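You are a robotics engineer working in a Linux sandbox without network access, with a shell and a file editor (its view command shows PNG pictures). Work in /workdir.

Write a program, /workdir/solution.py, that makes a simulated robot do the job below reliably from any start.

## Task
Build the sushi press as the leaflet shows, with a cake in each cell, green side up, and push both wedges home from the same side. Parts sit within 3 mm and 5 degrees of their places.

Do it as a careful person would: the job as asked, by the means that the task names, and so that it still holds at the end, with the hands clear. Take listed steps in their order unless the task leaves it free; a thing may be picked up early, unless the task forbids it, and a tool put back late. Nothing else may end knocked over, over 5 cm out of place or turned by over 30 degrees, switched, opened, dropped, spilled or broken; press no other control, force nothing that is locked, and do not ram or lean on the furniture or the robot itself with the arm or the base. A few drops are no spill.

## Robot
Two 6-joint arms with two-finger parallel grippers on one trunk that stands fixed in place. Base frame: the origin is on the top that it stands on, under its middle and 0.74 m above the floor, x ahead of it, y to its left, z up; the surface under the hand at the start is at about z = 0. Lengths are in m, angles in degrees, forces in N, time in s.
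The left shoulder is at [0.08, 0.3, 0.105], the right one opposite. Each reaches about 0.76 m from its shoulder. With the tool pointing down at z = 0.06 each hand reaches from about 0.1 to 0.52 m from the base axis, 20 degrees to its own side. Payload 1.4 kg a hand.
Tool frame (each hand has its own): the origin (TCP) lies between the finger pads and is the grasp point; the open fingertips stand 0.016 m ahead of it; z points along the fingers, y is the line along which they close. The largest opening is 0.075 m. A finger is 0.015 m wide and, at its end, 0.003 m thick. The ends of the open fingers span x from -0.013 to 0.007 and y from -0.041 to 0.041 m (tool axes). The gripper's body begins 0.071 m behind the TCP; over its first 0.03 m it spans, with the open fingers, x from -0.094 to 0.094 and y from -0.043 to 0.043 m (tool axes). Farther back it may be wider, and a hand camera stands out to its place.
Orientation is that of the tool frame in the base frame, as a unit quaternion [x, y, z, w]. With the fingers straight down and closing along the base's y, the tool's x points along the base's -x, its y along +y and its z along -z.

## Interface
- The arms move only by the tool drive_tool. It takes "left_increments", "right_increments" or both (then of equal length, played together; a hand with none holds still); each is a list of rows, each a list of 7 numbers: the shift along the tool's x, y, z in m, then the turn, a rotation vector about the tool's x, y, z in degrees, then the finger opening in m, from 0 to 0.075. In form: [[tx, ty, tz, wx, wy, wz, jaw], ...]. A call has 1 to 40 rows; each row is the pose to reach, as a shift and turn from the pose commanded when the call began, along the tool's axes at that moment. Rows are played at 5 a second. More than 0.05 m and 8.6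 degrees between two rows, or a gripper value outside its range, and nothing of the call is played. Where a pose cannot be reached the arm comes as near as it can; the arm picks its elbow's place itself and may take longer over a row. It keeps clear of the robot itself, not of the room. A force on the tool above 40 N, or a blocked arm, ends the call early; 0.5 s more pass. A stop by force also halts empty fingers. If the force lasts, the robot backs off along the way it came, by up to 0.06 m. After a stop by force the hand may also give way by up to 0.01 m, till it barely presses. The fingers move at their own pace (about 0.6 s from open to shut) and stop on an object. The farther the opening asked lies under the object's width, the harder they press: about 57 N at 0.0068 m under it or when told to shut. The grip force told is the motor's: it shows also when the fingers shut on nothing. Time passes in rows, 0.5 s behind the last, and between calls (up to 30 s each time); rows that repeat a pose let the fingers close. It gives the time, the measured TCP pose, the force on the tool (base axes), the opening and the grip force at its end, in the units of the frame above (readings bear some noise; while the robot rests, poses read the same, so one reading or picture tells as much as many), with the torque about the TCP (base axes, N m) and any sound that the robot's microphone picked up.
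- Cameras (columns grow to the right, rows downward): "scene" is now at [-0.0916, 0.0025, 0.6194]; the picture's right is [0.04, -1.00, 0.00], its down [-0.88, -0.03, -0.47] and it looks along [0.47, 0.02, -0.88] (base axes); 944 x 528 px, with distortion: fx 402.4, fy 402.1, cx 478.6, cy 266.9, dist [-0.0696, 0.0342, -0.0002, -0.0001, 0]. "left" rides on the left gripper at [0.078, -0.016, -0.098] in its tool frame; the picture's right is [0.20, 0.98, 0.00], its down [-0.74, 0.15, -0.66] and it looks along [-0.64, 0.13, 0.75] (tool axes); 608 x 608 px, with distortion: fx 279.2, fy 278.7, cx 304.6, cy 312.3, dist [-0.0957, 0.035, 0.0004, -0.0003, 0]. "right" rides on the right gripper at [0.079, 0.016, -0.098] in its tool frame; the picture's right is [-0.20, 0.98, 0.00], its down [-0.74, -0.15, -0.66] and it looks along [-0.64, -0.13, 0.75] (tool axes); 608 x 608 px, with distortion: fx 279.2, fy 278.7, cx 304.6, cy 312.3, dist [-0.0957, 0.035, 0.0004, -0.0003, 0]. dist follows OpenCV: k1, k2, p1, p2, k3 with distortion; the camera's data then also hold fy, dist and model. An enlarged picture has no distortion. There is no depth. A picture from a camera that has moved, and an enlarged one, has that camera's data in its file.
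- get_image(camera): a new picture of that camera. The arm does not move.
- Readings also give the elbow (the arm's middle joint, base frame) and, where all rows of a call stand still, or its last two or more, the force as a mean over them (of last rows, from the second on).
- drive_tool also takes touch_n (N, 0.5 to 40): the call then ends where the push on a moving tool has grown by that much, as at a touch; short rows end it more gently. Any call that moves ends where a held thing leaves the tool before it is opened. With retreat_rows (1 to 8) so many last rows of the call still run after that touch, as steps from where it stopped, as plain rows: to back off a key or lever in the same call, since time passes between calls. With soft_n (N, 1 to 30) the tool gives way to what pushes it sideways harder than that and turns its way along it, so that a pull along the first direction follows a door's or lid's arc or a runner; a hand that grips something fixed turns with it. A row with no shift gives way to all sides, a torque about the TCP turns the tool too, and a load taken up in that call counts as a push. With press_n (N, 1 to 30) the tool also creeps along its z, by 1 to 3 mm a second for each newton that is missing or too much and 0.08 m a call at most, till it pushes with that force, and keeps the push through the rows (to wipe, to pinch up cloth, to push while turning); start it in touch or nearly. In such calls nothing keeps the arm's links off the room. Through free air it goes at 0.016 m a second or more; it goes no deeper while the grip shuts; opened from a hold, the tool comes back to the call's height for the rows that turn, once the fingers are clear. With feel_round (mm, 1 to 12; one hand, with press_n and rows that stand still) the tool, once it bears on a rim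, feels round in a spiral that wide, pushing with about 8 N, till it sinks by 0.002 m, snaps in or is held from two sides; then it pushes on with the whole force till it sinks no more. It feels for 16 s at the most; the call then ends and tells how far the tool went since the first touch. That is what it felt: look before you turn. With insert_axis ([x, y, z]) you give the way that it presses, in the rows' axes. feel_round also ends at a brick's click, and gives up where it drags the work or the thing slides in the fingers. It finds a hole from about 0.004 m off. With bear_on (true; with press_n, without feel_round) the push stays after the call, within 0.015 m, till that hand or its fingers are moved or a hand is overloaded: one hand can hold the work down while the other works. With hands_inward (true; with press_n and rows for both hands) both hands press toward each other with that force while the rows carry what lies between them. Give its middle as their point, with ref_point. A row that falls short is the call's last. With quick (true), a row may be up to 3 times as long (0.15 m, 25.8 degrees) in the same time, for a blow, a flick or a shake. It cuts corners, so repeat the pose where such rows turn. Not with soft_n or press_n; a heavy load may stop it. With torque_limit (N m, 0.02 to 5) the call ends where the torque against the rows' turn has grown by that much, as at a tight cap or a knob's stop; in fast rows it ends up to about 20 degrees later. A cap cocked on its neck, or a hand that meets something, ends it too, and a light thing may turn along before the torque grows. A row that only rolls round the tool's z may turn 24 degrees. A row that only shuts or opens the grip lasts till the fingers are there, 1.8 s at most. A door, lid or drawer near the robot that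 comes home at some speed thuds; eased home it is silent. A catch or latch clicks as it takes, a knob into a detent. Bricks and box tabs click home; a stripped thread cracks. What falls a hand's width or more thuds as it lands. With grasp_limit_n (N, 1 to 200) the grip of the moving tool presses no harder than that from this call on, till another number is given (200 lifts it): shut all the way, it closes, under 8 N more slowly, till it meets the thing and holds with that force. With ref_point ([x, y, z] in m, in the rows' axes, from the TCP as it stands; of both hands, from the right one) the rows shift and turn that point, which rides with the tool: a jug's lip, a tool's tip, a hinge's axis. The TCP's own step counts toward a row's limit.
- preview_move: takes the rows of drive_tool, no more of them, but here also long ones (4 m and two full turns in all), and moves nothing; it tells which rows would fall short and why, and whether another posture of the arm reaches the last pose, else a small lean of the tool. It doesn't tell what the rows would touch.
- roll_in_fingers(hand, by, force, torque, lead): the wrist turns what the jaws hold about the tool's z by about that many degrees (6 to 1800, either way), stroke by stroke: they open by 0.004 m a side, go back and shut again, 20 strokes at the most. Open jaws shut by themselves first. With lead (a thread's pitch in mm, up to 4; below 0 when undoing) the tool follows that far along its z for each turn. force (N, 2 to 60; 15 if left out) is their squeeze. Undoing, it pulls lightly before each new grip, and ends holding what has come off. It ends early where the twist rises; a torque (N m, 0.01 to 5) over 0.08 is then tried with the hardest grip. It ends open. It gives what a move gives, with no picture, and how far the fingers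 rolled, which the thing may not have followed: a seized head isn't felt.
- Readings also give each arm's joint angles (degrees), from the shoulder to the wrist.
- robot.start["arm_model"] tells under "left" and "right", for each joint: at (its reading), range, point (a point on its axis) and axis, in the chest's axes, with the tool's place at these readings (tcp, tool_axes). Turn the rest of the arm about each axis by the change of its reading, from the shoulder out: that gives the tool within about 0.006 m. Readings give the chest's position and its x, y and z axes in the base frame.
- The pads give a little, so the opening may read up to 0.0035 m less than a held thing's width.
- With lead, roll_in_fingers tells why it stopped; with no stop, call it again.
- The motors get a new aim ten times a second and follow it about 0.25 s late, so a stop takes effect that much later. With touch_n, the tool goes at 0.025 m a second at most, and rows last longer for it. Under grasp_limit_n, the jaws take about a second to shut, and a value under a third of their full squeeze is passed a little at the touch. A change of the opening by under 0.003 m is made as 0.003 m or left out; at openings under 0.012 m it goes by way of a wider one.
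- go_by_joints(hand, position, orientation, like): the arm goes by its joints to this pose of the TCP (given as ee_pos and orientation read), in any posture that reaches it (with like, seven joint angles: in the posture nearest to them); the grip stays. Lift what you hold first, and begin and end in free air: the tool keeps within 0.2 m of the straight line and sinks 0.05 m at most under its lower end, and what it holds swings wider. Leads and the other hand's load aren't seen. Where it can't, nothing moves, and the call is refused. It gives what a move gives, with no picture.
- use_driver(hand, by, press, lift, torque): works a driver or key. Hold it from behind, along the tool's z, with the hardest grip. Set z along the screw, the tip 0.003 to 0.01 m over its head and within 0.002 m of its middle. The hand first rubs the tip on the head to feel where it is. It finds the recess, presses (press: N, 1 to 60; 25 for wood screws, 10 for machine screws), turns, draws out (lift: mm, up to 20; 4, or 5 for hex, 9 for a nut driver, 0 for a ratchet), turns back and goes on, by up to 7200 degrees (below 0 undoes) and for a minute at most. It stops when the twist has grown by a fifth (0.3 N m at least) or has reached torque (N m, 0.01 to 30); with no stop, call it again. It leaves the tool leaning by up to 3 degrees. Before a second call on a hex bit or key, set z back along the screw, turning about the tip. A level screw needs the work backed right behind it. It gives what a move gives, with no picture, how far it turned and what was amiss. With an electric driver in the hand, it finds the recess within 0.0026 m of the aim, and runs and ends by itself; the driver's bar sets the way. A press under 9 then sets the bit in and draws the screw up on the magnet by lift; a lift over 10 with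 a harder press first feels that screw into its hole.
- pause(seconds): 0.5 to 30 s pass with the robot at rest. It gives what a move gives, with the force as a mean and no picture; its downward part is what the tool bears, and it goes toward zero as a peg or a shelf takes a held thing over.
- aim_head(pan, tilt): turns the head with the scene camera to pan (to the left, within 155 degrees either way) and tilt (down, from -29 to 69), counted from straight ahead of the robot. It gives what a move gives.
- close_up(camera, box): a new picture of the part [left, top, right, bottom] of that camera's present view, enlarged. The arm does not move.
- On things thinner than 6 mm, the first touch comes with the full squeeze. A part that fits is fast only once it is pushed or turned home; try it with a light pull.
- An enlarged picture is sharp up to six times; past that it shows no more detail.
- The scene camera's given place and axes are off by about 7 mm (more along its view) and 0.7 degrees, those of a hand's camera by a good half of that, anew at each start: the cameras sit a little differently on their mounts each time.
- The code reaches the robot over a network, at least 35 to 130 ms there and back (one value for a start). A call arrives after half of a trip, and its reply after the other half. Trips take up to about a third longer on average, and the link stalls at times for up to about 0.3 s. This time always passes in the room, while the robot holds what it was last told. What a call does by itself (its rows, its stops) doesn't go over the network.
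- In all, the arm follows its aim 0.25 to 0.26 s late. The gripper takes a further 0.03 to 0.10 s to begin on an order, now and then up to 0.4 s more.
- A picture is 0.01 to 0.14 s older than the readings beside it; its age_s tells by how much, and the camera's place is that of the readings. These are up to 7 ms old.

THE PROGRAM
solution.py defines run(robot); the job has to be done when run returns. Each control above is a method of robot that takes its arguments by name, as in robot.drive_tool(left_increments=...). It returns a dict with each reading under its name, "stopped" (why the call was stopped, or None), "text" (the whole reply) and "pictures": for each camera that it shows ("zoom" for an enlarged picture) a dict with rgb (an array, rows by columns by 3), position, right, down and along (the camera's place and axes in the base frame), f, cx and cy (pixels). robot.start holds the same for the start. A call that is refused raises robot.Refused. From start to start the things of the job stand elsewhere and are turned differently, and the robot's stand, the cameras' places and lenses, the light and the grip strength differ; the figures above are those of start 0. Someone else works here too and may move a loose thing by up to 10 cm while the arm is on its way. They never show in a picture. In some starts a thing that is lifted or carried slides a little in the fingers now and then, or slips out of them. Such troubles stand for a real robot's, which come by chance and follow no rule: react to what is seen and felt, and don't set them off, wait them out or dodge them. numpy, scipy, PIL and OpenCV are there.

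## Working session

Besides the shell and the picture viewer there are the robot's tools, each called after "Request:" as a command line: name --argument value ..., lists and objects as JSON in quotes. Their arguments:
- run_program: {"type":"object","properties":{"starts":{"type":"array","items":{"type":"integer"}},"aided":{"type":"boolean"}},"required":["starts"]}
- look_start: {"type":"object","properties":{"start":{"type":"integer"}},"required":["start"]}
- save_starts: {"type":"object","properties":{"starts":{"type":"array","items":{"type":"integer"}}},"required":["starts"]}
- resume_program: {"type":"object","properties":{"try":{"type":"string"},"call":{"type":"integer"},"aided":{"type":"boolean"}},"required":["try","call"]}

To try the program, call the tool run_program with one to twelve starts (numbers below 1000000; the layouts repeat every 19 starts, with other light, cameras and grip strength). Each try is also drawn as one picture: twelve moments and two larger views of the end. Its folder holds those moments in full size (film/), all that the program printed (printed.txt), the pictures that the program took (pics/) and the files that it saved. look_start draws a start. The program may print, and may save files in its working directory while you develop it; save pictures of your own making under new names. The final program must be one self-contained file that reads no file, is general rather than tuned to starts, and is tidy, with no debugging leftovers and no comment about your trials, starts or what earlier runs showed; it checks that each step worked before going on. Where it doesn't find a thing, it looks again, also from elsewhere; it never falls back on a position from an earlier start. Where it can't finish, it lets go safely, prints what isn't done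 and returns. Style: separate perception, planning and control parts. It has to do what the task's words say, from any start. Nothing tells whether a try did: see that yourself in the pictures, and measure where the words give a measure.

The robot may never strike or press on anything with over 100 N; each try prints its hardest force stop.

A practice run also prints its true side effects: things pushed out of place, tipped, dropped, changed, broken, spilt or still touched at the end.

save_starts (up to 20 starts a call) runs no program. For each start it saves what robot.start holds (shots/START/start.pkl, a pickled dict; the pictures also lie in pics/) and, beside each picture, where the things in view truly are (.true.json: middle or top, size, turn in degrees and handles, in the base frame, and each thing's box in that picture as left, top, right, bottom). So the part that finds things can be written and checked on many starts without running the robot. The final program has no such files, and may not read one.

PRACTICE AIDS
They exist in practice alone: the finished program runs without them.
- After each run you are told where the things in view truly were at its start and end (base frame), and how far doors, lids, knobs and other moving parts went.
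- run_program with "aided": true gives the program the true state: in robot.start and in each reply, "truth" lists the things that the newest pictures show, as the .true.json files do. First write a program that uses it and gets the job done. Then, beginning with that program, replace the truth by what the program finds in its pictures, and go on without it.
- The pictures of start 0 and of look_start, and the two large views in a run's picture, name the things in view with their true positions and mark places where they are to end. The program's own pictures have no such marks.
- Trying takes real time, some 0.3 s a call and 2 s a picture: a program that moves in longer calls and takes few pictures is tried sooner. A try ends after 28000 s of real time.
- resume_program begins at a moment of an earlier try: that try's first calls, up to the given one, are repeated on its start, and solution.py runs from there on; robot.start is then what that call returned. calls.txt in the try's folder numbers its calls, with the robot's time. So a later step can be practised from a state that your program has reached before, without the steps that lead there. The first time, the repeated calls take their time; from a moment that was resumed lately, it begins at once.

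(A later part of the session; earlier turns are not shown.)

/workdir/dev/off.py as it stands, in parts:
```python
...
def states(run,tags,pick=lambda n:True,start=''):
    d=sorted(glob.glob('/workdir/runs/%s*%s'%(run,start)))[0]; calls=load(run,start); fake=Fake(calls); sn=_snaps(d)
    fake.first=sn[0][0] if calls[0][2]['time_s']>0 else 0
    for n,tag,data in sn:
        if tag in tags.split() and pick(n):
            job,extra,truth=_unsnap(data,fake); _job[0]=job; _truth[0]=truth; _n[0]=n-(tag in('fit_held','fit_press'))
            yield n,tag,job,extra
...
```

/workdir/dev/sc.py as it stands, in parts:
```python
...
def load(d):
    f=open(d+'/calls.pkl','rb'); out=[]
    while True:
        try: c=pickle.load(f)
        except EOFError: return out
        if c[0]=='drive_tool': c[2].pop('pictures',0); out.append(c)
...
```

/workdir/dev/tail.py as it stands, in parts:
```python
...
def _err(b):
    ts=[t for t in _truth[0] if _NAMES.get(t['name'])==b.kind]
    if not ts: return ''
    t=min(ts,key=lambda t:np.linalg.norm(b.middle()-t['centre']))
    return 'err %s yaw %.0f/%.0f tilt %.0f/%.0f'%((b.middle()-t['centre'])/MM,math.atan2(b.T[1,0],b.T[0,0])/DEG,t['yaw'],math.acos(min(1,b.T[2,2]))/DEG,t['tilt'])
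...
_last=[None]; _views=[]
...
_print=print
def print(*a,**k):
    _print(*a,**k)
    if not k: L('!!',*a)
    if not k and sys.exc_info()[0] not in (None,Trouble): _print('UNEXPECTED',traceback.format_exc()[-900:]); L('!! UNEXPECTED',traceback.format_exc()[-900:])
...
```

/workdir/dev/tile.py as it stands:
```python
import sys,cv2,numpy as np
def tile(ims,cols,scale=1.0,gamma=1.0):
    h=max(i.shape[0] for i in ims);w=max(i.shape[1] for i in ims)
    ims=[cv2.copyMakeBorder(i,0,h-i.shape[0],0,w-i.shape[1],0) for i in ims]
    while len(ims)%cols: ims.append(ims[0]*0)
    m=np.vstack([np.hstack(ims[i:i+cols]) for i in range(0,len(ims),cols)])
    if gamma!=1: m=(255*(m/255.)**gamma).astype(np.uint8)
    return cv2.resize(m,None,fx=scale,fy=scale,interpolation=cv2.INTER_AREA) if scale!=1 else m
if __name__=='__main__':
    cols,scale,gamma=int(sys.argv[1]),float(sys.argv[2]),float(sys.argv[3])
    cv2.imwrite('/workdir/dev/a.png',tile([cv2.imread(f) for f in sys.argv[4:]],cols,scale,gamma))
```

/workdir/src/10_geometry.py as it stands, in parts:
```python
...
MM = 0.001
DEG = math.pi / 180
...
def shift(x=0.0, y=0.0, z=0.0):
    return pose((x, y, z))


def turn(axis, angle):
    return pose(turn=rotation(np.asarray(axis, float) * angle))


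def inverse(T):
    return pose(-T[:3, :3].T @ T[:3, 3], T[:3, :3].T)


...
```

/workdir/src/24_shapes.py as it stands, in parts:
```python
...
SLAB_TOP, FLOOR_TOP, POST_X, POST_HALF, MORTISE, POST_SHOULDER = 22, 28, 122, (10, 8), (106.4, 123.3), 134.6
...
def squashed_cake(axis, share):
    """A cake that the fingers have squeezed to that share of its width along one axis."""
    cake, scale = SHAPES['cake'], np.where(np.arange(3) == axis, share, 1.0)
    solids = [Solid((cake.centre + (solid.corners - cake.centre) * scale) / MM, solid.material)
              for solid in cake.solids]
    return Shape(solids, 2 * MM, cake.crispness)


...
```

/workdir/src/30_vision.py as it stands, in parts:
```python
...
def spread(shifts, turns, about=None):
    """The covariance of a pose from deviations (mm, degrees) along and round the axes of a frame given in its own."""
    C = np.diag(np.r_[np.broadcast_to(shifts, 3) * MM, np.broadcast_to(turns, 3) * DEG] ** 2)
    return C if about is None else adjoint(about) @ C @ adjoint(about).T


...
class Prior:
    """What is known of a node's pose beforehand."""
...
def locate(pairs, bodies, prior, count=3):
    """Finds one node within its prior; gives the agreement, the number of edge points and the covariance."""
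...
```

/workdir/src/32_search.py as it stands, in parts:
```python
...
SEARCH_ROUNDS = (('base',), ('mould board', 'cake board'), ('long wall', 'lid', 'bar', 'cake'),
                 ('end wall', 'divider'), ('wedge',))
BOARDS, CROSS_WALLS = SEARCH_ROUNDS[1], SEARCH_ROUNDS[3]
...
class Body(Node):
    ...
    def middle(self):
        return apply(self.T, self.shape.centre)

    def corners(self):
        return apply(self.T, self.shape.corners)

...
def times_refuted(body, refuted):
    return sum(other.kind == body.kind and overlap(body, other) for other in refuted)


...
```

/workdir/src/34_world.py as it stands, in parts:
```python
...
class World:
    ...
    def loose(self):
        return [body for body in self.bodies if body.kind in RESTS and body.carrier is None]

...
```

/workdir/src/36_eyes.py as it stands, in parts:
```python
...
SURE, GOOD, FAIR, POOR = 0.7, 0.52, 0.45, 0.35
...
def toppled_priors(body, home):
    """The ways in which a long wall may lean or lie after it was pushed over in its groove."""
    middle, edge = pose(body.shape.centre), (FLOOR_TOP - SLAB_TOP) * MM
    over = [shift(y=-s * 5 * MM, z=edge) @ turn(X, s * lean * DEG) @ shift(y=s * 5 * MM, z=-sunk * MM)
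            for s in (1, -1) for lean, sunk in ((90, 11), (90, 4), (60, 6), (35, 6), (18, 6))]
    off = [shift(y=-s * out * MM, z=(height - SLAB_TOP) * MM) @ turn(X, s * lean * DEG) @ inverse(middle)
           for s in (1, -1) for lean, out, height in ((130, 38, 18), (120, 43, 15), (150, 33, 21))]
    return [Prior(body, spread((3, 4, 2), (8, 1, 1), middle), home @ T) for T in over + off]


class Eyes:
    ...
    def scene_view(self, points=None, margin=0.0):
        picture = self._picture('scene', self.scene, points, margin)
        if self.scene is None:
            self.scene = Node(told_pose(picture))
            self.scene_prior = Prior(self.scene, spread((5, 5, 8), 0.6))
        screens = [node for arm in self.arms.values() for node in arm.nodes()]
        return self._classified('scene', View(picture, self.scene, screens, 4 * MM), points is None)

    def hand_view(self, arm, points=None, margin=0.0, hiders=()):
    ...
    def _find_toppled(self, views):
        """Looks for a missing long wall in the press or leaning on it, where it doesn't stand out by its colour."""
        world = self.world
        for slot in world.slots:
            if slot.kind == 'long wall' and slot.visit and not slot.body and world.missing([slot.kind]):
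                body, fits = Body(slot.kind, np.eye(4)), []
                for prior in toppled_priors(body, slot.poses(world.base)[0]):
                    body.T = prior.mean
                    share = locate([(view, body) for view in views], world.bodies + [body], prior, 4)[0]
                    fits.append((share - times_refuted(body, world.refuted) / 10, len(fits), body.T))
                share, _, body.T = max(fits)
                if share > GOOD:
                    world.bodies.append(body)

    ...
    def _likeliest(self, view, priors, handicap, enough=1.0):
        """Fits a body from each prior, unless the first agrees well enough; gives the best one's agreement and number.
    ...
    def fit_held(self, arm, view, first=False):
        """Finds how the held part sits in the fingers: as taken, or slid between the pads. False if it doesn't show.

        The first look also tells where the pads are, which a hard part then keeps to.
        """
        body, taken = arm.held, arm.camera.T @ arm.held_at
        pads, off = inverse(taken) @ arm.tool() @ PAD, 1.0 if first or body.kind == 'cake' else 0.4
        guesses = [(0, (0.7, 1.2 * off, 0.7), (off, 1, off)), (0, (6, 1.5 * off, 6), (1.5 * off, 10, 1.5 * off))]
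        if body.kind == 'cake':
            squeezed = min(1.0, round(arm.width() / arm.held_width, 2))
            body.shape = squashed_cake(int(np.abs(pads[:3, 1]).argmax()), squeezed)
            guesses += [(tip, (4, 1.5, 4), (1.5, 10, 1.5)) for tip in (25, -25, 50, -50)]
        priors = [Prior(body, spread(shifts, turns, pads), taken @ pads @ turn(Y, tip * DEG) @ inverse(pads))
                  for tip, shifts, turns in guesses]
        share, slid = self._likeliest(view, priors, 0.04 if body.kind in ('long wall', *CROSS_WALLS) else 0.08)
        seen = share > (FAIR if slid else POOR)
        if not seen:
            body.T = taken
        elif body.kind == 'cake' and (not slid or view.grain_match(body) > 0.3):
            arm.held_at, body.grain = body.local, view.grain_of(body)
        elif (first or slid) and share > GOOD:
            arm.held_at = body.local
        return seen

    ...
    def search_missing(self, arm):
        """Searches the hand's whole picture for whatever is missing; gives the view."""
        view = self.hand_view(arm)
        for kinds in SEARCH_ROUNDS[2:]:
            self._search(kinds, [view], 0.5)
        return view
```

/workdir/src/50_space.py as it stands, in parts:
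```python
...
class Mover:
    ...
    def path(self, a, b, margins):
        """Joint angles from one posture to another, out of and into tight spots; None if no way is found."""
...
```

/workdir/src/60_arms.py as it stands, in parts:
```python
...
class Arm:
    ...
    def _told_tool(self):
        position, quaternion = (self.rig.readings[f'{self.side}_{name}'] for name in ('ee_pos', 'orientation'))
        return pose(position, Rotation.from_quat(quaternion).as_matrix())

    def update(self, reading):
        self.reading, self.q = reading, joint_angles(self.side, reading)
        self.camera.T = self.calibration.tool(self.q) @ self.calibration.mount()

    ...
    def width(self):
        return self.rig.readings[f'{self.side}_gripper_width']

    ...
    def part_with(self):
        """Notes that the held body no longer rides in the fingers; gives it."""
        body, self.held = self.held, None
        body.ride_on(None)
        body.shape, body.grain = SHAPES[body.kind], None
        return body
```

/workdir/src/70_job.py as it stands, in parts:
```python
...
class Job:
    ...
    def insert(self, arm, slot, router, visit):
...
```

```bash
cd /workdir && cat src/32_search.py
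```

```text
# ======================================================================================
# Perception: searching pictures for things
# ======================================================================================
MAIN_MATERIAL = {'base': PALE, 'mould board': BOARD, 'cake board': BOARD, 'cake': GREEN, 'bar': ORANGE, 'wedge': DARK}
SEARCH_ROUNDS = (('base',), ('mould board', 'cake board'), ('long wall', 'lid', 'bar', 'cake'),
                 ('end wall', 'divider'), ('wedge',))
BOARDS, CROSS_WALLS = SEARCH_ROUNDS[1], SEARCH_ROUNDS[3]
# Colours are matched to plain shapes, of which no part hides another.
PLAIN_SHAPES = {**SHAPES, 'cake': Shape([block(both(22.3), both(24.6), zs, material)
                                         for zs, material in (((0, 23), RICE), ((23, 29), GREEN))], 2 * MM)}
# Turns about its middle that leave a thing's outline much the same.
LOOK_ALIKES = {**dict.fromkeys(('long wall', 'end wall', 'divider'), [OVERTURNED]),
               'cake': [turn(Z, 90 * DEG)], 'wedge': [ON_END, inverse(ON_END)]}


class Body(Node):
    """A thing on the table, with the poses in which it was set down and the grips (tool poses) that failed on it.

    Of a cross wall, `thickness` sums up what speaks for an end wall (above 0) or for a divider.
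    Of a held cake, `grain` is how its rice looked.
    """
    rested, failed_grips, thickness, grain = (), (), 0.0, None

    def __init__(self, kind, T):
        super().__init__(T, SHAPES[kind])
        self.kind, self.agreement, self.support, self.quality = kind, 0.0, 0.0, 0.0

    def middle(self):
        return apply(self.T, self.shape.centre)

    def corners(self):
        return apply(self.T, self.shape.corners)

    def look_alikes(self):
        middle = pose(self.shape.centre)
        return [self.T @ middle @ flip @ inverse(middle) for flip in LOOK_ALIKES.get(self.kind, ())]

    def level_spread(self, shifts, turns):
        """A covariance with deviations along and round the world's axes, at the thing's middle."""
        return spread(shifts, turns, inverse(self.T) @ pose(self.middle()))


class Ground:
    """The height of what is known to stand on the table."""

    def __init__(self, bodies):
        self.bodies = list(bodies)

    def height(self, spots):
        spots = np.c_[np.asarray(spots)[:, :2], np.zeros(len(spots))]
        eye, heights = np.r_[spots[:, :2].mean(0), 100.0], np.zeros(len(spots))
        for body in self.bodies:
            heights = np.maximum(heights, eye[2] * (1 - body.shape.entry(body.T, eye, spots)[0]))
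        return heights

    def lift(self, body, eye):
        """Draws a body toward the eye till it no longer sinks into the ground; False if there was no need."""
        points, toward = apply(body.T, body.shape.face_points), (eye - body.middle()) / (eye - body.middle())[2]
        for rise in np.arange(14) * MM:
            raised = points + rise * toward
            if (self.height(raised) - raised[:, 2] > 1.5 * MM).mean() < 0.02:
                body.T = moved(body.T, (rise + MM * (rise > 0)) * toward)
                return rise > 0
        return False

    def resting_prior(self, body, slack, twist):
        """Keeps a body flat on what is under it, unless that is uneven. It may slide by slack (mm) and twist."""
        middle, up = body.middle(), body.T[:3, np.abs(body.T[2, :3]).argmax()]
        lean = skew(up * np.sign(up[2])) @ Z
        level = pose(middle, rotation(lean)) @ pose(-middle) @ body.T
        corners = apply(level, body.shape.corners)
        bottom = corners[:, 2].min()
        feet = corners[corners[:, 2] < bottom + 3 * MM]
        heights = self.height(np.vstack([middle, feet + 0.08 * (middle - feet)]))
        if np.ptp(heights) < 2 * MM and np.linalg.norm(lean) < 7 * DEG and abs(heights[0] - bottom) < 12 * MM:
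            play = 3 if body.kind == 'wedge' else 0.5
            return Prior(body, body.level_spread((slack, slack, 0.6), (play, play, twist)),
                         moved(level, (heights[0] - bottom) * Z))
        play = min(8.0, 0.3 / body.shape.radius)
        return Prior(body, body.level_spread((slack + 1, slack + 1, 4), (play, play, twist)))


class Evidence:
    """How each pixel of a view speaks for or against a material.

    What is explained says nothing, but a cake may lie on the press.
    Of the boards, the parts that may lie on them say nothing.
    """

    def __init__(self, view, explained, of_boards):
        self.view = view
        press = [body for body in explained if body.kind == 'base' or body.carrier in explained]
        cakes = [body for body in explained if body.kind == 'cake']
        cake_like = cv2.blur(view.chances[..., GREEN] + view.chances[..., RICE], (5, 5)) > 0.6
        strange = cake_like & view.covered(press, 2 * MM) & ~view.covered(cakes, 4 * MM)
        self.free = ~view.covered(explained, 2 * MM) | strange
        chances = view.chances.copy()
        if of_boards:
            self.free &= chances[..., [PALE, ORANGE, GREEN]].sum(-1) < 0.5
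            chances[..., BOARD] += chances[..., DARK]
        self.free[[0, -1]], self.free[:, [0, -1]] = False, False
        self.within, self.beside = (np.vstack(np.moveaxis(layers, -1, 0) * self.free)
                                    for layers in ((chances + view.likeness) / 2 - 0.5, 0.5 - chances))

    def score(self, shape, turns, spots, margin, detail):
        """For poses given as rotations and positions: how well the colours fit in the outline and just beyond it."""
        view, camera, height = self.view, self.view.camera.T, len(self.free)
        turns, spots = camera[:3, :3].T @ turns, apply(inverse(camera), spots)
        eyes = np.float32(-(spots[:, None] @ turns)[:, 0])
        lens = np.array([[view.focal[0], 0, view.middle[0]], [0, view.focal[1], view.middle[1]], [0, 0, 2]])
        turns, spots = np.float32(lens @ turns), np.float32(spots @ lens.T)

        def facing(points, normals):
            return eyes @ np.float32(normals.T) - np.float32((points * normals).sum(1))

        def mean(layers, points, materials, weights):
            u, v, w = (spots[:, k, None] + turns[..., k, :] @ np.float32(points.T) for k in range(3))
            w = np.maximum(w, np.float32(1e-3))
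            values = cv2.remap(layers, u / w, np.clip(v / w, 0, height - 1) + np.float32(materials * height),
                               cv2.INTER_NEAREST)
            return np.einsum('ij,ij->i', values, weights) / (weights.sum(1) + 1e-9)

        points, normals = shape.face_points[:detail], shape.face_normals[:detail]
        inside = mean(self.within, points, shape.face_materials[:detail], np.maximum(facing(points, normals), 0))
        rim = np.nonzero(shape.convex)[0]
        rim = rim[::max(1, round(0.8 * len(rim) / detail))]
        points, normals = shape.points[rim], shape.normals[rim]
        outline = np.float32(facing(points, normals[:, 0]) * facing(points, normals[:, 1]) < 0)
        outward = normals.sum(1) / np.linalg.norm(normals.sum(1), axis=1, keepdims=True)
        return inside + mean(self.beside, points + margin * outward, shape.flank_materials[rim, 0], outline)

    def seeds(self, kind, height, ground, zone, spacing, sharper):
        """Spots of the zone where a thing's middle, at that height, would show near pixels of its colour."""
        view = self.view
        coloured = (view.chances[..., MAIN_MATERIAL.get(kind, PALE)] > 0.5) & self.free
        coloured = cv2.morphologyEx(coloured.astype(np.uint8), cv2.MORPH_OPEN, np.ones((2, 2), np.uint8))
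        grid = np.stack(np.meshgrid(*[np.arange(low, high, spacing) for low, high in zone], [0.0]), -1).reshape(-1, 3)
        grid = grid[view.inside(view.project(grid + height * Z), -60)]
        for other in sharper:
            grid = grid[~other.inside(other.project(grid + height * Z), 50)]
        if not len(grid) or not coloured.any():
            return grid[:0]
        grid[:, 2] = ground.height(grid)
        on_press = grid[:, 2] > (SLAB_TOP + 2) * MM
        if on_press.any():
            grid[on_press, 2] = np.max([ground.height(grid[on_press] + k * 8 * MM * X) for k in range(-3, 4)], axis=0)
        away = cv2.distanceTransform(1 - coloured, cv2.DIST_L2, 3)[..., None] * 2
        pixels, depth = view.project(grid + height * Z), np.linalg.norm(grid - view.camera.T[:3, 3], axis=1)
        reach = {'base': 12, 'cake': 22, 'mould board': 70, 'cake board': 70}.get(kind, 3) * MM
        return grid[view.inside(pixels) & (view.look_up(away, pixels, 0) * depth / view.focal[0] < reach)][:30000]

    def sightings(self, kind, ground, zone, most, sharper):
        """The poses that the colours suggest where no sharper view shows, each with its score."""
        shape, rng, found = PLAIN_SHAPES[kind], np.random.default_rng(0), []
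        spacing = 15 * MM if kind in BOARDS else 10 * MM if kind == 'base' else 5.5 * MM
        margin, step = 0.6 * spacing, min(15 * DEG, 2 * spacing / shape.radius)
        for rest, turns in RESTS.get(kind, [(UPRIGHT, 0)]):
            T = lying(kind, rest)
            coloured = apply(T, shape.face_points[shape.face_materials == MAIN_MATERIAL.get(kind, PALE)])
            seeds = self.seeds(kind, np.median(coloured[:, 2]), ground, zone, spacing, sharper)
            if not len(seeds):
                continue
            yaws = np.arange(0, math.pi if kind != 'wedge' and abs(rest[2, 2]) > 0.9 else 2 * math.pi, step)
            scores = np.array([self.score(shape, P[:3, :3], seeds + P[:3, 3], margin, 64)
                               for P in (turn(Z, yaw) @ T for yaw in yaws)])
            for _ in range(most):
                i, j = np.unravel_index(scores.argmax(), scores.shape)
                if scores[i, j] < 0.2:
                    break
                spot, yaw = seeds[j], yaws[i]
                for width, slip in ((0.6, 0), (0.15, 0.3), (0.25, 0)):
                    spots = spot + rng.normal(size=(120, 3)) * width * spacing * np.array([1, 1, 0])
                    spots += np.outer(rng.normal(size=120) * slip * shape.radius, (math.cos(yaw), math.sin(yaw), 0))
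                    angles = yaw + rng.normal(size=120) * width * step
                    spins = Rotation.from_rotvec(np.outer(angles, Z)).as_matrix()
                    tried = self.score(shape, spins @ T[:3, :3], spots + spins @ T[:3, 3], 0.6 * margin, 150)
                    spot, yaw = spots[tried.argmax()], angles[tried.argmax()]
                found.append((float(tried.max()) - 0.03 * (turns > 0), kind, lying(kind, rest, spot, yaw)))
                alike = np.abs(np.angle(np.exp(2j * math.pi * (yaws - yaws[i]) / (yaws[-1] + step)))) < 50 * DEG
                alike |= kind == 'cake'
                scores[np.ix_(alike, np.linalg.norm(seeds - seeds[j], axis=1) < 0.45 * shape.radius)] = -1
        return found


def overlap(a, b):
    """Whether two bodies claim the same space."""
    def inside(one, other):
        points = apply(inverse(other.T) @ one.T, one.shape.face_points)
        return ((points > other.shape.low - 2 * MM) & (points < other.shape.high + 2 * MM)).all(1).mean()
    return max(inside(a, b), inside(b, a)) > 0.25


def times_refuted(body, refuted):
    return sum(other.kind == body.kind and overlap(body, other) for other in refuted)


def rate(body, views, known, ground, score, slack=2):
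    """Fits a sighted body to the pictures' edges, on what is under it, and notes how good a find it is."""
    for _ in range(2):
        prior = ground.resting_prior(body, slack + 0.02 * body.shape.radius / MM,
                                     np.clip(0.25 / body.shape.radius, 2.2, 6.0))
        body.agreement, number, _ = locate([(view, body) for view in views], known + [body], prior, 2)
        if body.agreement < 0.3 or not ground.lift(body, views[0].camera.T[:3, 3]):
            break
    body.quality = (0.75 * body.agreement + 0.25 * score) * number / (number + 8)
    body.support = support(body.agreement, number)
    return body


def aslant(body, views, known):
    """A body like one that fits poorly lying flat, fitted as if it leant on something."""
    rival, lean = Body(body.kind, moved(body.T, 3 * MM * Z)), min(14.0, 0.75 / body.shape.radius)
    prior = Prior(rival, rival.level_spread((3, 3, 4), (lean, lean, 4)))
    rival.agreement, number, _ = locate([(view, rival) for view in views], known + [rival], prior, 4)
    rival.support = support(rival.agreement, number)
    return rival if rival.agreement > max(body.agreement + 0.1, 0.6) and rival.support > body.support else body


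def end_shift(body, views, bodies, reach):
    """The shift along a long thing that brings its ends to where they show. Its long edges would agree anywhere."""
    start, pairs, gains = body.T, [(view, body) for view in views], {}
    for along in np.arange(-reach, reach + MM, 2 * MM):
        body.T = start @ shift(x=along)
        gains[along] = support(*agreement(trace_all(pairs, bodies, 4, 2000), 2.0)) - abs(along) / (4 * MM)
    body.T = start
    return shift(x=max(gains, key=gains.get))


def examine(body, score, views, known, ground, least):
    """The best fit for a sighting: as it was sighted, shifted along itself, turned into a look-alike, or leaning."""
    rate(body, views, known, ground, score)
    if body.kind in ('long wall', 'lid', 'bar') and 0.33 < body.agreement < 0.7 and abs(body.T[2, 0]) < 0.5:
        if body.agreement < 0.5:
            rate(body, views, known, ground, score, slack=7)
        slid = Body(body.kind, body.T @ end_shift(body, sharpest(views, body), known + [body], 50 * MM))
        body = max(body, rate(slid, views, known, ground, score), key=lambda b: b.support)
    if body.kind == 'cake' and score > 0.55 or body.agreement > 0.35:
        twins = [rate(Body(body.kind, T), views, known, ground, score) for T in body.look_alikes()]
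        body = max([body] + twins, key=lambda b: b.support)
    if body.kind in RESTS and body.quality < least and body.agreement > 0.3 and score > 0.5:
        body = aslant(body, views, known)
        body.quality = least + 0.02 if body.agreement > 0.7 else 0.0
    return body


def search(wanted, views, known, zone, least=0.5, refuted=()):
    """Looks for things, given as {kind: how many}, that the known bodies don't explain. Gives the new bodies.

    The last view is the widest; large things are sighted in that one alone, small ones in the first that shows them.
    A find counts less where the like of it has been refuted before.
    """
    ground, sightings = Ground(b for b in known if b.kind in ('base',) + BOARDS or b.carrier in known), []
    of_boards = bool(wanted.keys() & BOARDS)
    for number, view in enumerate(views):
        evidence = Evidence(view, [b for b in known if b.kind not in BOARDS or of_boards], of_boards)
        for kind, count in wanted.items():
            large = SHAPES[kind].radius > 75 * MM
            if not large or view is views[-1]:
                earlier = [] if large else views[:number]
                sightings += evidence.sightings(kind, ground, zone, count + 3 + 3 * of_boards, earlier)
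    tried, fitted = [], []

    def worth_trying(score, body):
        rivals = [(s, other) for s, other in tried if overlap(body, other)]
        twin = any(other.kind == body.kind and np.less(distance(body.T, other.T @ flip), (10 * MM, 20 * DEG)).all()
                   for _, other in rivals for flip in symmetries(body.kind))
        if rivals:
            return not twin and len(rivals) < 6 and score > rivals[0][0] - 0.2
        clear = [b for b in best_of(fitted, wanted) if b.kind == body.kind and b.quality > least + 0.12]
        return len(clear) < wanted[body.kind]

    waiting = [(score, Body(kind, T)) for score, kind, T in sorted(sightings, key=lambda s: -s[0]) if score > 0.3]
    for score, body in waiting * 2:  # Twice: a find that kept a sighting out may have been displaced.
        if body.agreement or not worth_trying(score, body):
            continue
        tried.append((score, Body(body.kind, body.T)))
        body = examine(body, score, views, known, ground, least)
        on_end = body.kind == 'end wall' and abs(body.T[2, 0]) > 0.9
        body.quality -= (times_refuted(body, refuted) + 1.5 * on_end) / 10
        if body.quality > least:
            fitted.append(body)
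    return best_of(fitted, wanted)


def sharpest(views, body):
    """The first of the views that shows all of a body, as a list."""
    return [next((view for view in views if view.inside(view.project(body.corners())).all()), views[-1])]


def best_of(bodies, wanted):
    chosen = []
    for body in sorted(bodies, key=lambda b: -b.quality):
        if sum(b.kind == body.kind for b in chosen) < wanted[body.kind] and not any(overlap(body, b) for b in chosen):
            chosen.append(body)
    return chosen


def symmetries(kind):
    return [np.eye(4)] if kind == 'wedge' else [np.eye(4), turn(Z, math.pi)]
```

```bash
cd /workdir && cat > dev/t71.py <<'E'
from dev.off import *
calls=load('057','71')
for n in (160,173,195,253,400,539):
    tr=calls[n][2].get('truth') or []
    print(n,calls[n][0],[(t['name'][:9],np.round(np.array(t['centre'])*1000),t['yaw'],t['tilt']) for t in tr if 'long' in t['name'] or 'base' in t['name']])
E
python3 -m dev.t71; python3 dev/tile.py 2 0.9 1.0 runs/057_start71/ov/195_049_survey.jpg runs/057_start71/ov/195_050_survey.jpg $(ls runs/057_start71/ov/*sweep* | sed -n '1p;3p'); ls runs/057_start71/ov/*sweep* | wc -l; grep -n "RESTS" -A12 src/24_shapes.py | head -50
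```

```text
160 close_up [('sushi pre', array([375., -40.,  70.]), -90.0, 0), ('long moul', array([408., -41.,  44.]), -90.0, 0), ('long moul', array([339., -41.,  45.]), 90.0, 10)]
   0    0 #0 !! 160 close_up [('sushi pre', array([375., -40.,  70.]), -90.0, 0), ('long moul', array([408., -41.,  44.]), -90.0, 0), ('long moul', array([339., -41.,  45.]), 90.0, 10)]
173 close_up [('sushi pre', array([375., -40.,  70.]), -90.0, 0), ('long moul', array([408., -39.,  44.]), -90.0, 0), ('long moul', array([293., -39.,  21.]), 94.0, 147)]
   0    0 #0 !! 173 close_up [('sushi pre', array([375., -40.,  70.]), -90.0, 0), ('long moul', array([408., -39.,  44.]), -90.0, 0), ('long moul', array([293., -39.,  21.]), 94.0, 147)]
195 close_up [('sushi pre', array([375., -40.,  70.]), -90.0, 0), ('long moul', array([408., -39.,  44.]), -90.0, 0), ('long moul', array([293., -39.,  21.]), 94.0, 147)]
   0    0 #0 !! 195 close_up [('sushi pre', array([375., -40.,  70.]), -90.0, 0), ('long moul', array([408., -39.,  44.]), -90.0, 0), ('long moul', array([293., -39.,  21.]), 94.0, 147)]
253 close_up [('sushi pre', array([375., -40.,  70.]), -90.0, 0), ('long moul', array([408., -39.,  44.]), -90.0, 0), ('long moul', array([293., -39.,  21.]), 94.0, 147)]
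   0    0 #0 !! 253 close_up [('sushi pre', array([375., -40.,  70.]), -90.0, 0), ('long moul', array([408., -39.,  44.]), -90.0, 0), ('long moul', array([293., -39.,  21.]), 94.0, 147)]
400 close_up [('sushi pre', array([375., -40.,  70.]), -90.0, 0), ('long moul', array([408., -39.,  44.]), -90.0, 0), ('long moul', array([293., -39.,  21.]), 94.0, 147)]
   0    0 #0 !! 400 close_up [('sushi pre', array([375., -40.,  70.]), -90.0, 0), ('long moul', array([408., -39.,  44.]), -90.0, 0), ('long moul', array([293., -39.,  21.]), 94.0, 147)]
539 close_up [('sushi pre', array([375., -40.,  70.]), -90.0, 0), ('long moul', array([408., -39.,  44.]), -90.0, 0), ('long moul', array([293., -39.,  21.]), 94.0, 147)]
   0    0 #0 !! 539 close_up [('sushi pre', array([375., -40.,  70.]), -90.0, 0), ('long moul', array([408., -39.,  44.]), -90.0, 0), ('long moul', array([293., -39.,  21.]), 94.0, 147)]
62
94:WALL_RESTS = [(UPRIGHT, 0), (ON_FACE, 2), (OVERTURNED, 2)]
95:RESTS = {'long wall': WALL_RESTS, 'end wall': WALL_RESTS + [(ON_END, 1)], 'divider': WALL_RESTS,
96-         'cake': [(UPRIGHT, 0), (ON_FACE, 1), (ON_END, 1), (OVERTURNED, 2)],
97:         'lid': WALL_RESTS + [(turn(X, 131 * DEG), 3)],
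98-         'bar': [(UPRIGHT, 0), (ON_FACE, 2)],
99-         'wedge': [(UPRIGHT, 0), (ON_END, 2), (inverse(ON_END), 2), (turn(Y, math.pi), 2), (ON_FACE, 1)]}
100-COUNTS = {'base': 1, 'mould board': 1, 'cake board': 1, 'long wall': 2, 'lid': 1, 'bar': 1, 'cake': 3,
101-          'end wall': 2, 'divider': 2, 'wedge': 2}
102-
103-
104-@functools.cache
105-def squashed_cake(axis, share):
106-    """A cake that the fingers have squeezed to that share of its width along one axis."""
107-    cake, scale = SHAPES['cake'], np.where(np.arange(3) == axis, share, 1.0)
108-    solids = [Solid((cake.centre + (solid.corners - cake.centre) * scale) / MM, solid.material)
109-              for solid in cake.solids]
```

View /workdir/dev/a.png

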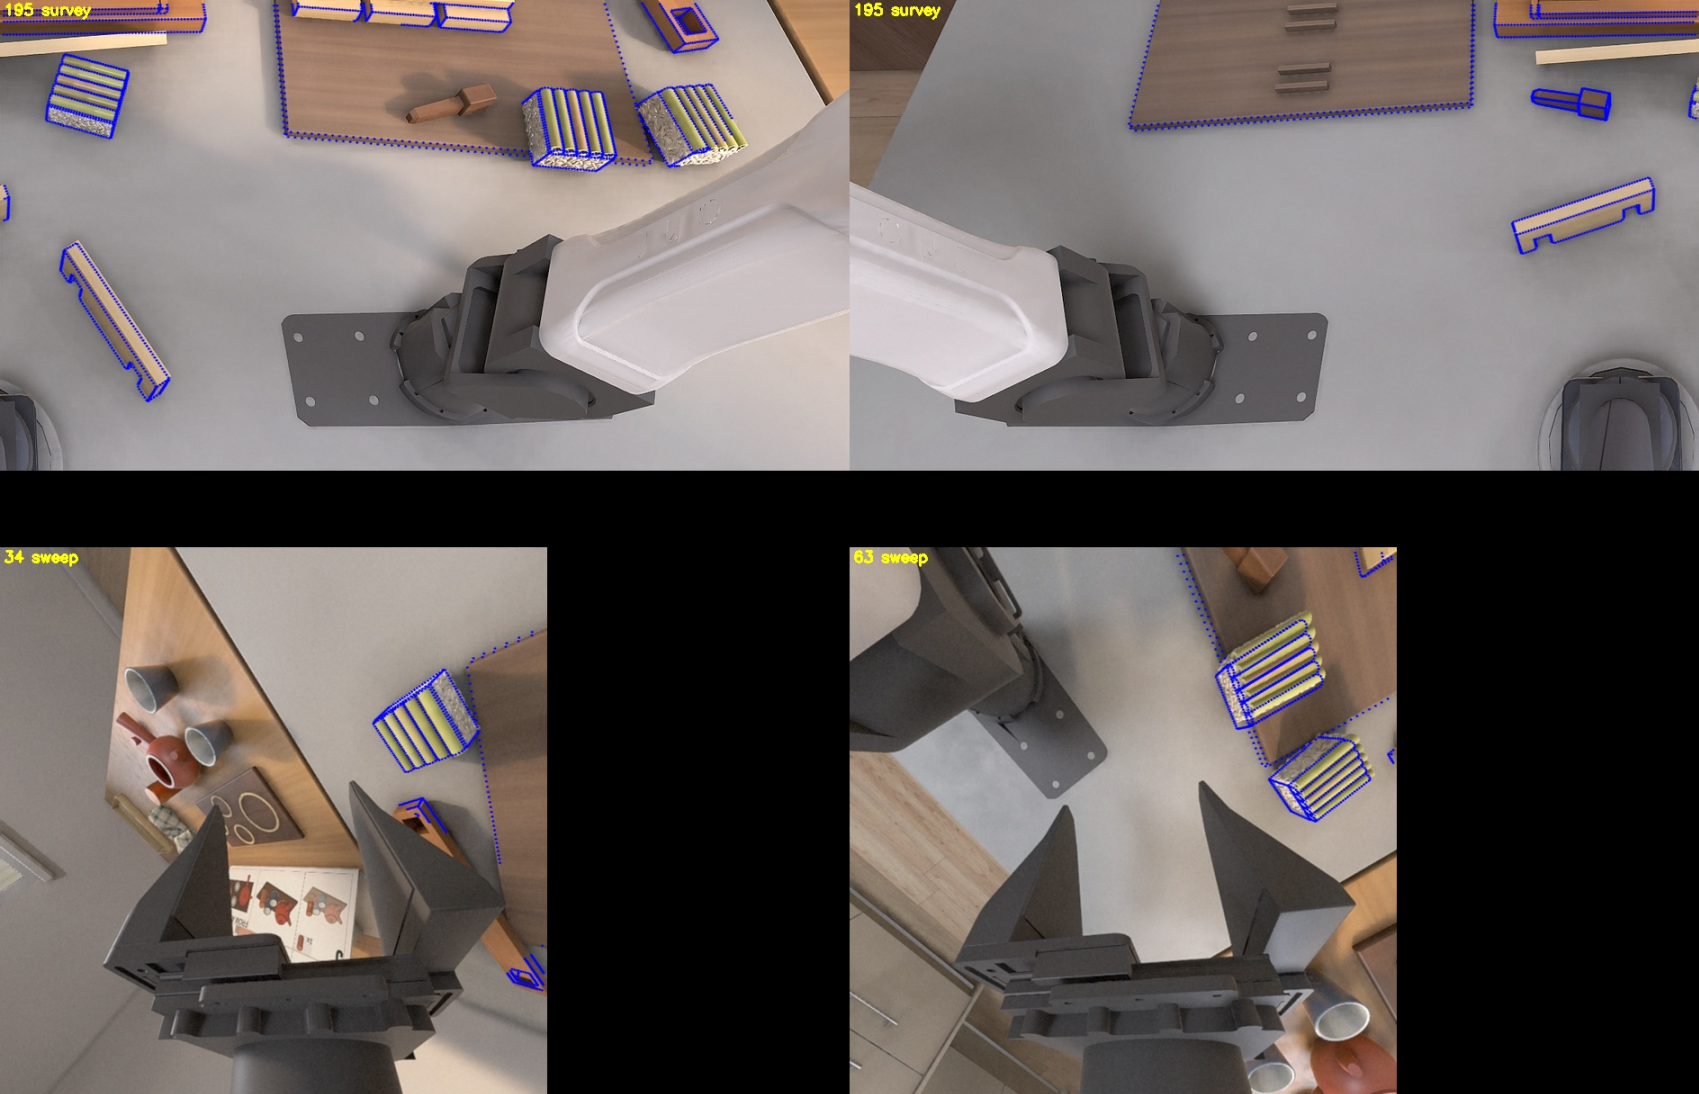

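```bash
cd /workdir && grep -h "held False\|held True 0\.[34]" runs/05[3-7]_*/dev.txt | grep -v "w [34][0-9]\." | wc -l; grep "held False\|held True 0\.[34]" runs/05[3-7]_*/dev.txt | grep -v "w [34][0-9]\." | cut -c1-190 | head -40; cat src/34_world.py | sed -n 60,147p
```

```text
1
runs/057_start71/dev.txt: 544  372 #160     held False 0.39/183 moved [-0. -0. -0.  0. -0.  0.] w 8.7 err [-8.8  5.5 31.7] yaw -180/-178 tilt 0/28
             for name, s in (('far', 1), ('near', -1))]
            + [Slot(f'{name} {kind}', kind, (s * x, 0, FLOOR_TOP), True, 46, 19.4, (0, 4, 8, 12))
               for kind, x in (('end wall', END_WALL_X), ('divider', DIVIDER_X)) for name, s in sides]
            + [Slot(f'{name} cake', 'cake', (s * CELL_PITCH, 0, FLOOR_TOP), False, 46, 38, (25, 28, 31))
               for name, s in (('middle', 0),) + sides]
            + [Slot('lid', 'lid', (0, 0, 58), False, 17, 8), Slot('bar', 'bar', (0, 0, 96), False, 54, 46)]
            + [Slot(f'{name} wedge', 'wedge', (s * POST_X, WEDGE_Y, 109.8), False, 46, 34, (3.5,), unit((0, -1, 0.06)))
               for name, s in sides])


FLOOR = Shape([block(both(2000), both(2000), (-500, 0))])
# Round the press's own part of the table nothing is looked at: the arms keep off the wall and high above the sides.
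WORK_ZONE = np.array([(-0.40, 0.34), (-0.62, 0.62)])
SURROUNDINGS = Shape([block((370, 900), both(1500), (0, 900))]
                     + [block(xs, (s * 625, s * 1500), (0, top)) for s in (-1, 1)
                        for xs, top in (((-900, 400), 110), ((20, 400), 300))])


class World:
    """The things found so far. Parts in the press ride on its base, and a held part rides on the hand's camera."""

    def __init__(self):
        self.bodies, self.refuted, self.slots, self.home, self.lost_at = [], [], leaflet_slots(), None, None

    def of_kind(self, *kinds):
        return [body for body in self.bodies if body.kind in kinds]

    @property
    def base(self):
        return self.of_kind('base')[0]

    def press(self):
        return [self.base] + [slot.body for slot in self.slots if slot.body]

    def loose(self):
        return [body for body in self.bodies if body.kind in RESTS and body.carrier is None]

    def missing(self, kinds):
        return {kind: lack for kind in kinds if (lack := COUNTS[kind] - len(self.of_kind(kind))) > 0}

    def forget(self, body):
        self.bodies.remove(body)
        self.refuted.append(body)
        self.lost_at = body.middle()

    def sort_cross_walls(self):
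        """Names the loose cross walls by their thickness, so that there are not too many of either kind."""
        walls = sorted((body for body in self.loose() if body.kind in CROSS_WALLS), key=lambda body: -body.thickness)
        thick, thin = (COUNTS[kind] - sum(body not in walls for body in self.of_kind(kind)) for kind in CROSS_WALLS)
        ends = np.clip(sum(body.thickness > 0 for body in walls), len(walls) - thin, thick)
        for rank, body in enumerate(walls):
            body.kind = CROSS_WALLS[int(rank >= ends)]
            body.shape = SHAPES[body.kind]

    def on_press(self, body):
        """Whether a loose part lies on the press or in it."""
        points = apply(inverse(self.base.T) @ body.T, body.shape.face_points)
        return ((np.abs(points[:, :2]) < self.base.shape.high[:2]).all(1) & (points[:, 2] > SLAB_TOP * MM)).mean() > 0.3

    def zone(self):
        return WORK_ZONE + self.home[:2, None]

    def ground(self, without=None):
        return Ground(b for b in self.of_kind(*BOARDS) + self.press() if b is not without)

    def unfinished(self):
        return [slot for slot in self.slots if not (slot.body and slot.holds(self.base, slot.body))]

    def next_slot(self, kind=None):
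        """The first empty slot, or the first for that kind of part."""
        return next((slot for slot in self.slots if not slot.body and kind in (None, slot.kind)), None)

    def seat(self, slot, body):
        body.ride_on(self.base)
        body.T, slot.body = slot.pose_for(self.base, body), body

    def unseat(self, slot):
        slot.body.ride_on(None)
        slot.body = None

    def obstacles(self, without=None):
        nodes = [Node(np.eye(4), FLOOR), Node(np.eye(4), ROBOT_STAND)]
        if self.home is not None:
            nodes.append(Node(pose(self.home), SURROUNDINGS))
        for board in self.of_kind('mould board'):
            nodes.append(Node(max((board.T @ turn(Z, k * 90 * DEG) for k in range(4)), key=lambda T: T[0, 0]), RACKS))
        return nodes + [Node(body.T, LEAFLET_STAND) if body.kind == 'leaflet' else body
                        for body in self.bodies if body is not without]
```

```bash
cd /workdir && cp -r src /tmp/src_057 && cat > /tmp/e.py <<'E'
import sys; sys.path.insert(0,'dev'); from ed import *
sub('src/36_eyes.py',
'''        guesses = [(0, (0.7, 1.2 * off, 0.7), (off, 1, off)), (0, (6, 1.5 * off, 6), (1.5 * off, 10, 1.5 * off))]
        if body.kind == 'cake':
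            squeezed = min(1.0, round(arm.width() / arm.held_width, 2))
            body.shape = squashed_cake(int(np.abs(pads[:3, 1]).argmax()), squeezed)
            guesses += [(tip, (4, 1.5, 4), (1.5, 10, 1.5)) for tip in (25, -25, 50, -50)]
        priors = [Prior(body, spread(shifts, turns, pads), taken @ pads @ turn(Y, tip * DEG) @ inverse(pads))
                  for tip, shifts, turns in guesses]
        share, slid = self._likeliest(view, priors, 0.04 if body.kind in ('long wall', *CROSS_WALLS) else 0.08)
''',
'''        guesses = [(0, (0.7, 1.2 * off, 0.7), (off, 1, off)), (0, (6, 1.5 * off, 6), (1.5 * off, 10, 1.5 * off))]
        guesses += [(tip, (4, 1.5, 4), (1.5, 10, 1.5)) for tip in (25, -25, 50, -50)]
        priors = [Prior(body, spread(shifts, turns, pads), taken @ pads @ turn(Y, tip * DEG) @ inverse(pads))
                  for tip, shifts, turns in guesses]
        if body.kind == 'cake':
            squeezed = min(1.0, round(arm.width() / arm.held_width, 2))
            body.shape = squashed_cake(int(np.abs(pads[:3, 1]).argmax()), squeezed)
        handicap = 0.04 if body.kind in ('long wall', *CROSS_WALLS) else 0.08
        share, slid = self._likeliest(view, priors if body.kind == 'cake' else priors[:2], handicap)
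        if share < GOOD + 0.03 and body.kind != 'cake':
            share, slid = self._likeliest(view, priors, 0.08)
''',
'''    off = [shift(y=-s * out * MM, z=(height - SLAB_TOP) * MM) @ turn(X, s * lean * DEG) @ inverse(middle)
           for s in (1, -1) for lean, out, height in ((130, 38, 18), (120, 43, 15), (150, 33, 21))]
    return [Prior(body, spread((3, 4, 2), (8, 1, 1), middle), home @ T) for T in over + off]
''',
'''    off = [shift(y=-s * out * MM, z=(height - SLAB_TOP) * MM) @ turn(X, s * lean * DEG) @ inverse(middle)
           for s in (1, -1) for lean, out, height in ((130, 38, 18), (120, 43, 15), (150, 33, 21), (150, 47, 21))]
    return [Prior(body, spread((3, 4, 2), (8, 1, twist), middle), home @ T)
            for poses, twist in ((over, 1), (off, 2.5)) for T in poses]
''',
'''        view = self.hand_view(arm)
        for kinds in SEARCH_ROUNDS[2:]:
''',
'''        view = self.hand_view(arm)
        self._find_toppled([view])
        for kinds in SEARCH_ROUNDS[2:]:
''',
'''                    share = locate([(view, body) for view in views], world.bodies + [body], prior, 4)[0]
                    fits.append((share - times_refuted(body, world.refuted) / 10, len(fits), body.T))
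''',
'''                    share, number, _ = locate([(view, body) for view in views], world.bodies + [body], prior, 4)
                    share = share * (number > 100) - times_refuted(body, world.refuted) / 10
                    fits.append((share, len(fits), body.T))
''')
E
python3 /tmp/e.py; cat > dev/t71.py <<'E'
from dev.off import *
for n,tag,job,extra in states('057','fit_held',lambda n:n in(160,163),'71'):
    arm=extra[0]; view=job.eyes.hand_view(arm,arm.held.corners(),15*MM); job.eyes.fit_held(arm,view)
E
python3 -m dev.t71 2>&1 | cut -c1-200; cat dev/replay.py
```

```text
   2  372 #160     held True 0.57/170 moved [  4.7  -0.6   6.9  -0.6 -31.3  -1.6] w 8.7 err [-1.3  3.7  0.4] yaw -178/-178 tilt 31/28
   3  376 #163     held True 0.56/155 moved [  3.2  -0.3   9.2  -0.3 -25.3  -0.8] w 8.7 err [-0.   3.6  0.2] yaw -179/-179 tilt 25/24
# replays a logged try offline with the present code, till the calls diverge:  python3 dev/replay.py runs/NNN [loose]
import sys,os,glob,pickle
os.environ['REPLAY']='1'
d=os.path.abspath(glob.glob(sys.argv[1]+'*')[0]); os.makedirs('/tmp/replay',exist_ok=True); os.system('rm -rf /tmp/replay/*'); os.chdir('/tmp/replay')
for f in sorted(glob.glob('/workdir/src/*.py'))+['/workdir/dev/tail.py']: exec(compile(open(f).read(),f,'exec'))
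def calls(d):
    f=open(d+'/calls.pkl','rb')
    while True:
        try: name,kw,rep=pickle.load(f)
        except EOFError: return
        for p in rep['pictures'].values(): p['rgb']=cv2.imdecode(p['rgb'],-1)
        yield name,kw,rep
class End(BaseException): pass
class Replay:
    class Refused(Exception): pass
    def __init__(s): s.it=calls(d); s.start=next(s.it)[2]
    def __getattr__(s,name):
        def f(**kw):
            n,k,rep=next(s.it,(None,None,None))
            if n!=name or set(k)!=set(kw) or _n[0]>=int(os.environ.get('STOP',1e9)): L('diverged',n,name); raise End
            return rep
        return f
if __name__=='__main__':
    try: run(Replay())
    except End: pass
```

```bash
cd /workdir && cat > dev/t71.py <<'E'
from dev.off import *
calls=load('057','71')
sweeps=[int(l.split()[2][1:]) for l in open('/workdir/runs/057_start71/dev.txt') if 'sweep missing' in l]
def sync(job,n):
    job.rig.readings.update({k:v for k,v in calls[n][2].items() if k!='pictures'})
    for a in job.arms.values(): a.update(a._told_tool())
for n,tag,job,extra in states('057','fit_held',lambda n:n==180,'71'):
    b=extra[0].part_with(); job.world.bodies.remove(b); sync(job,190); _n[0]=190
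    t=time.time(); views=[job.eyes.scene_view() for _ in range(5)]
    job.eyes._find_toppled(views); _print('scene',time.time()-t,[(b.middle()/MM,_err(b)) for b in job.world.loose() if b.kind=='long wall'])
    for m in [s for s in sweeps if s>195][:25]:
        for b in job.world.loose():
            if b.kind=='long wall': job.world.bodies.remove(b)
        sync(job,m); _n[0]=m-1; arm=job.arms[calls[m][1]['camera']]
        v=job.eyes.hand_view(arm); t=time.time(); job.eyes._find_toppled([v]); _print(m,'%.1f'%(time.time()-t),_last[0],[(b.middle()/MM,_err(b)) for b in job.world.loose() if b.kind=='long wall'])
E
python3 -m dev.t71 2>&1 | cut -c1-200
```

```text
Traceback (most recent call last):
  File "/workdir/dev/t71.py", line 8, in <module>
    b=extra[0].part_with(); job.world.bodies.remove(b); sync(job,190); _n[0]=190
                                                                       ^^
NameError: name '_n' is not defined. Did you mean: 'n'?
```

```bash
cd /workdir && sed -i 's/^from dev.off import \*/exec(open("\/workdir\/dev\/off.py").read())/' dev/t71.py && python3 dev/t71.py 2>&1 | cut -c1-200
```

```text
scene 6.824200630187988 [(array([391.4, -36. ,  21.5]), 'err [-16.6   3.  -22.5] yaw -91/-90 tilt 164/0')]
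198 0.1 0.00/0 []
202 0.1 0.00/0 []
206 0.1 0.00/0 []
212 0.1 0.00/0 []
217 0.1 0.00/0 []
227 1.9 0.40/81 [(array([367.6, -35.3,  36.2]), 'err [-40.4   3.7  -7.8] yaw -91/-90 tilt 86/0')]
231 2.4 0.29/227 []
236 0.4 0.00/0 []
239 2.1 0.18/153 [(array([357.2, -34.9,  41.2]), 'err [-50.8   4.1  -2.8] yaw -90/-90 tilt 15/0')]
245 0.1 0.00/0 []
253 0.1 0.00/0 []
264 0.1 0.00/0 []
269 0.1 0.00/0 []
273 0.1 0.00/0 []
280 0.1 0.00/0 []
289 2.0 0.13/90 [(array([354.6, -36.6,  42.9]), 'err [-53.4   2.4  -1.1] yaw -90/-90 tilt 12/0')]
293 0.1 0.00/0 []
297 0.1 0.00/0 []
300 2.0 0.16/147 [(array([357.8, -36.9,  41.4]), 'err [-50.2   2.1  -2.6] yaw -90/-90 tilt 18/0')]
307 0.1 0.00/0 []
310 1.6 0.48/22 []
317 0.1 0.00/0 []
329 0.1 0.00/0 []
334 0.1 0.00/0 []
338 0.1 0.00/0 []
```

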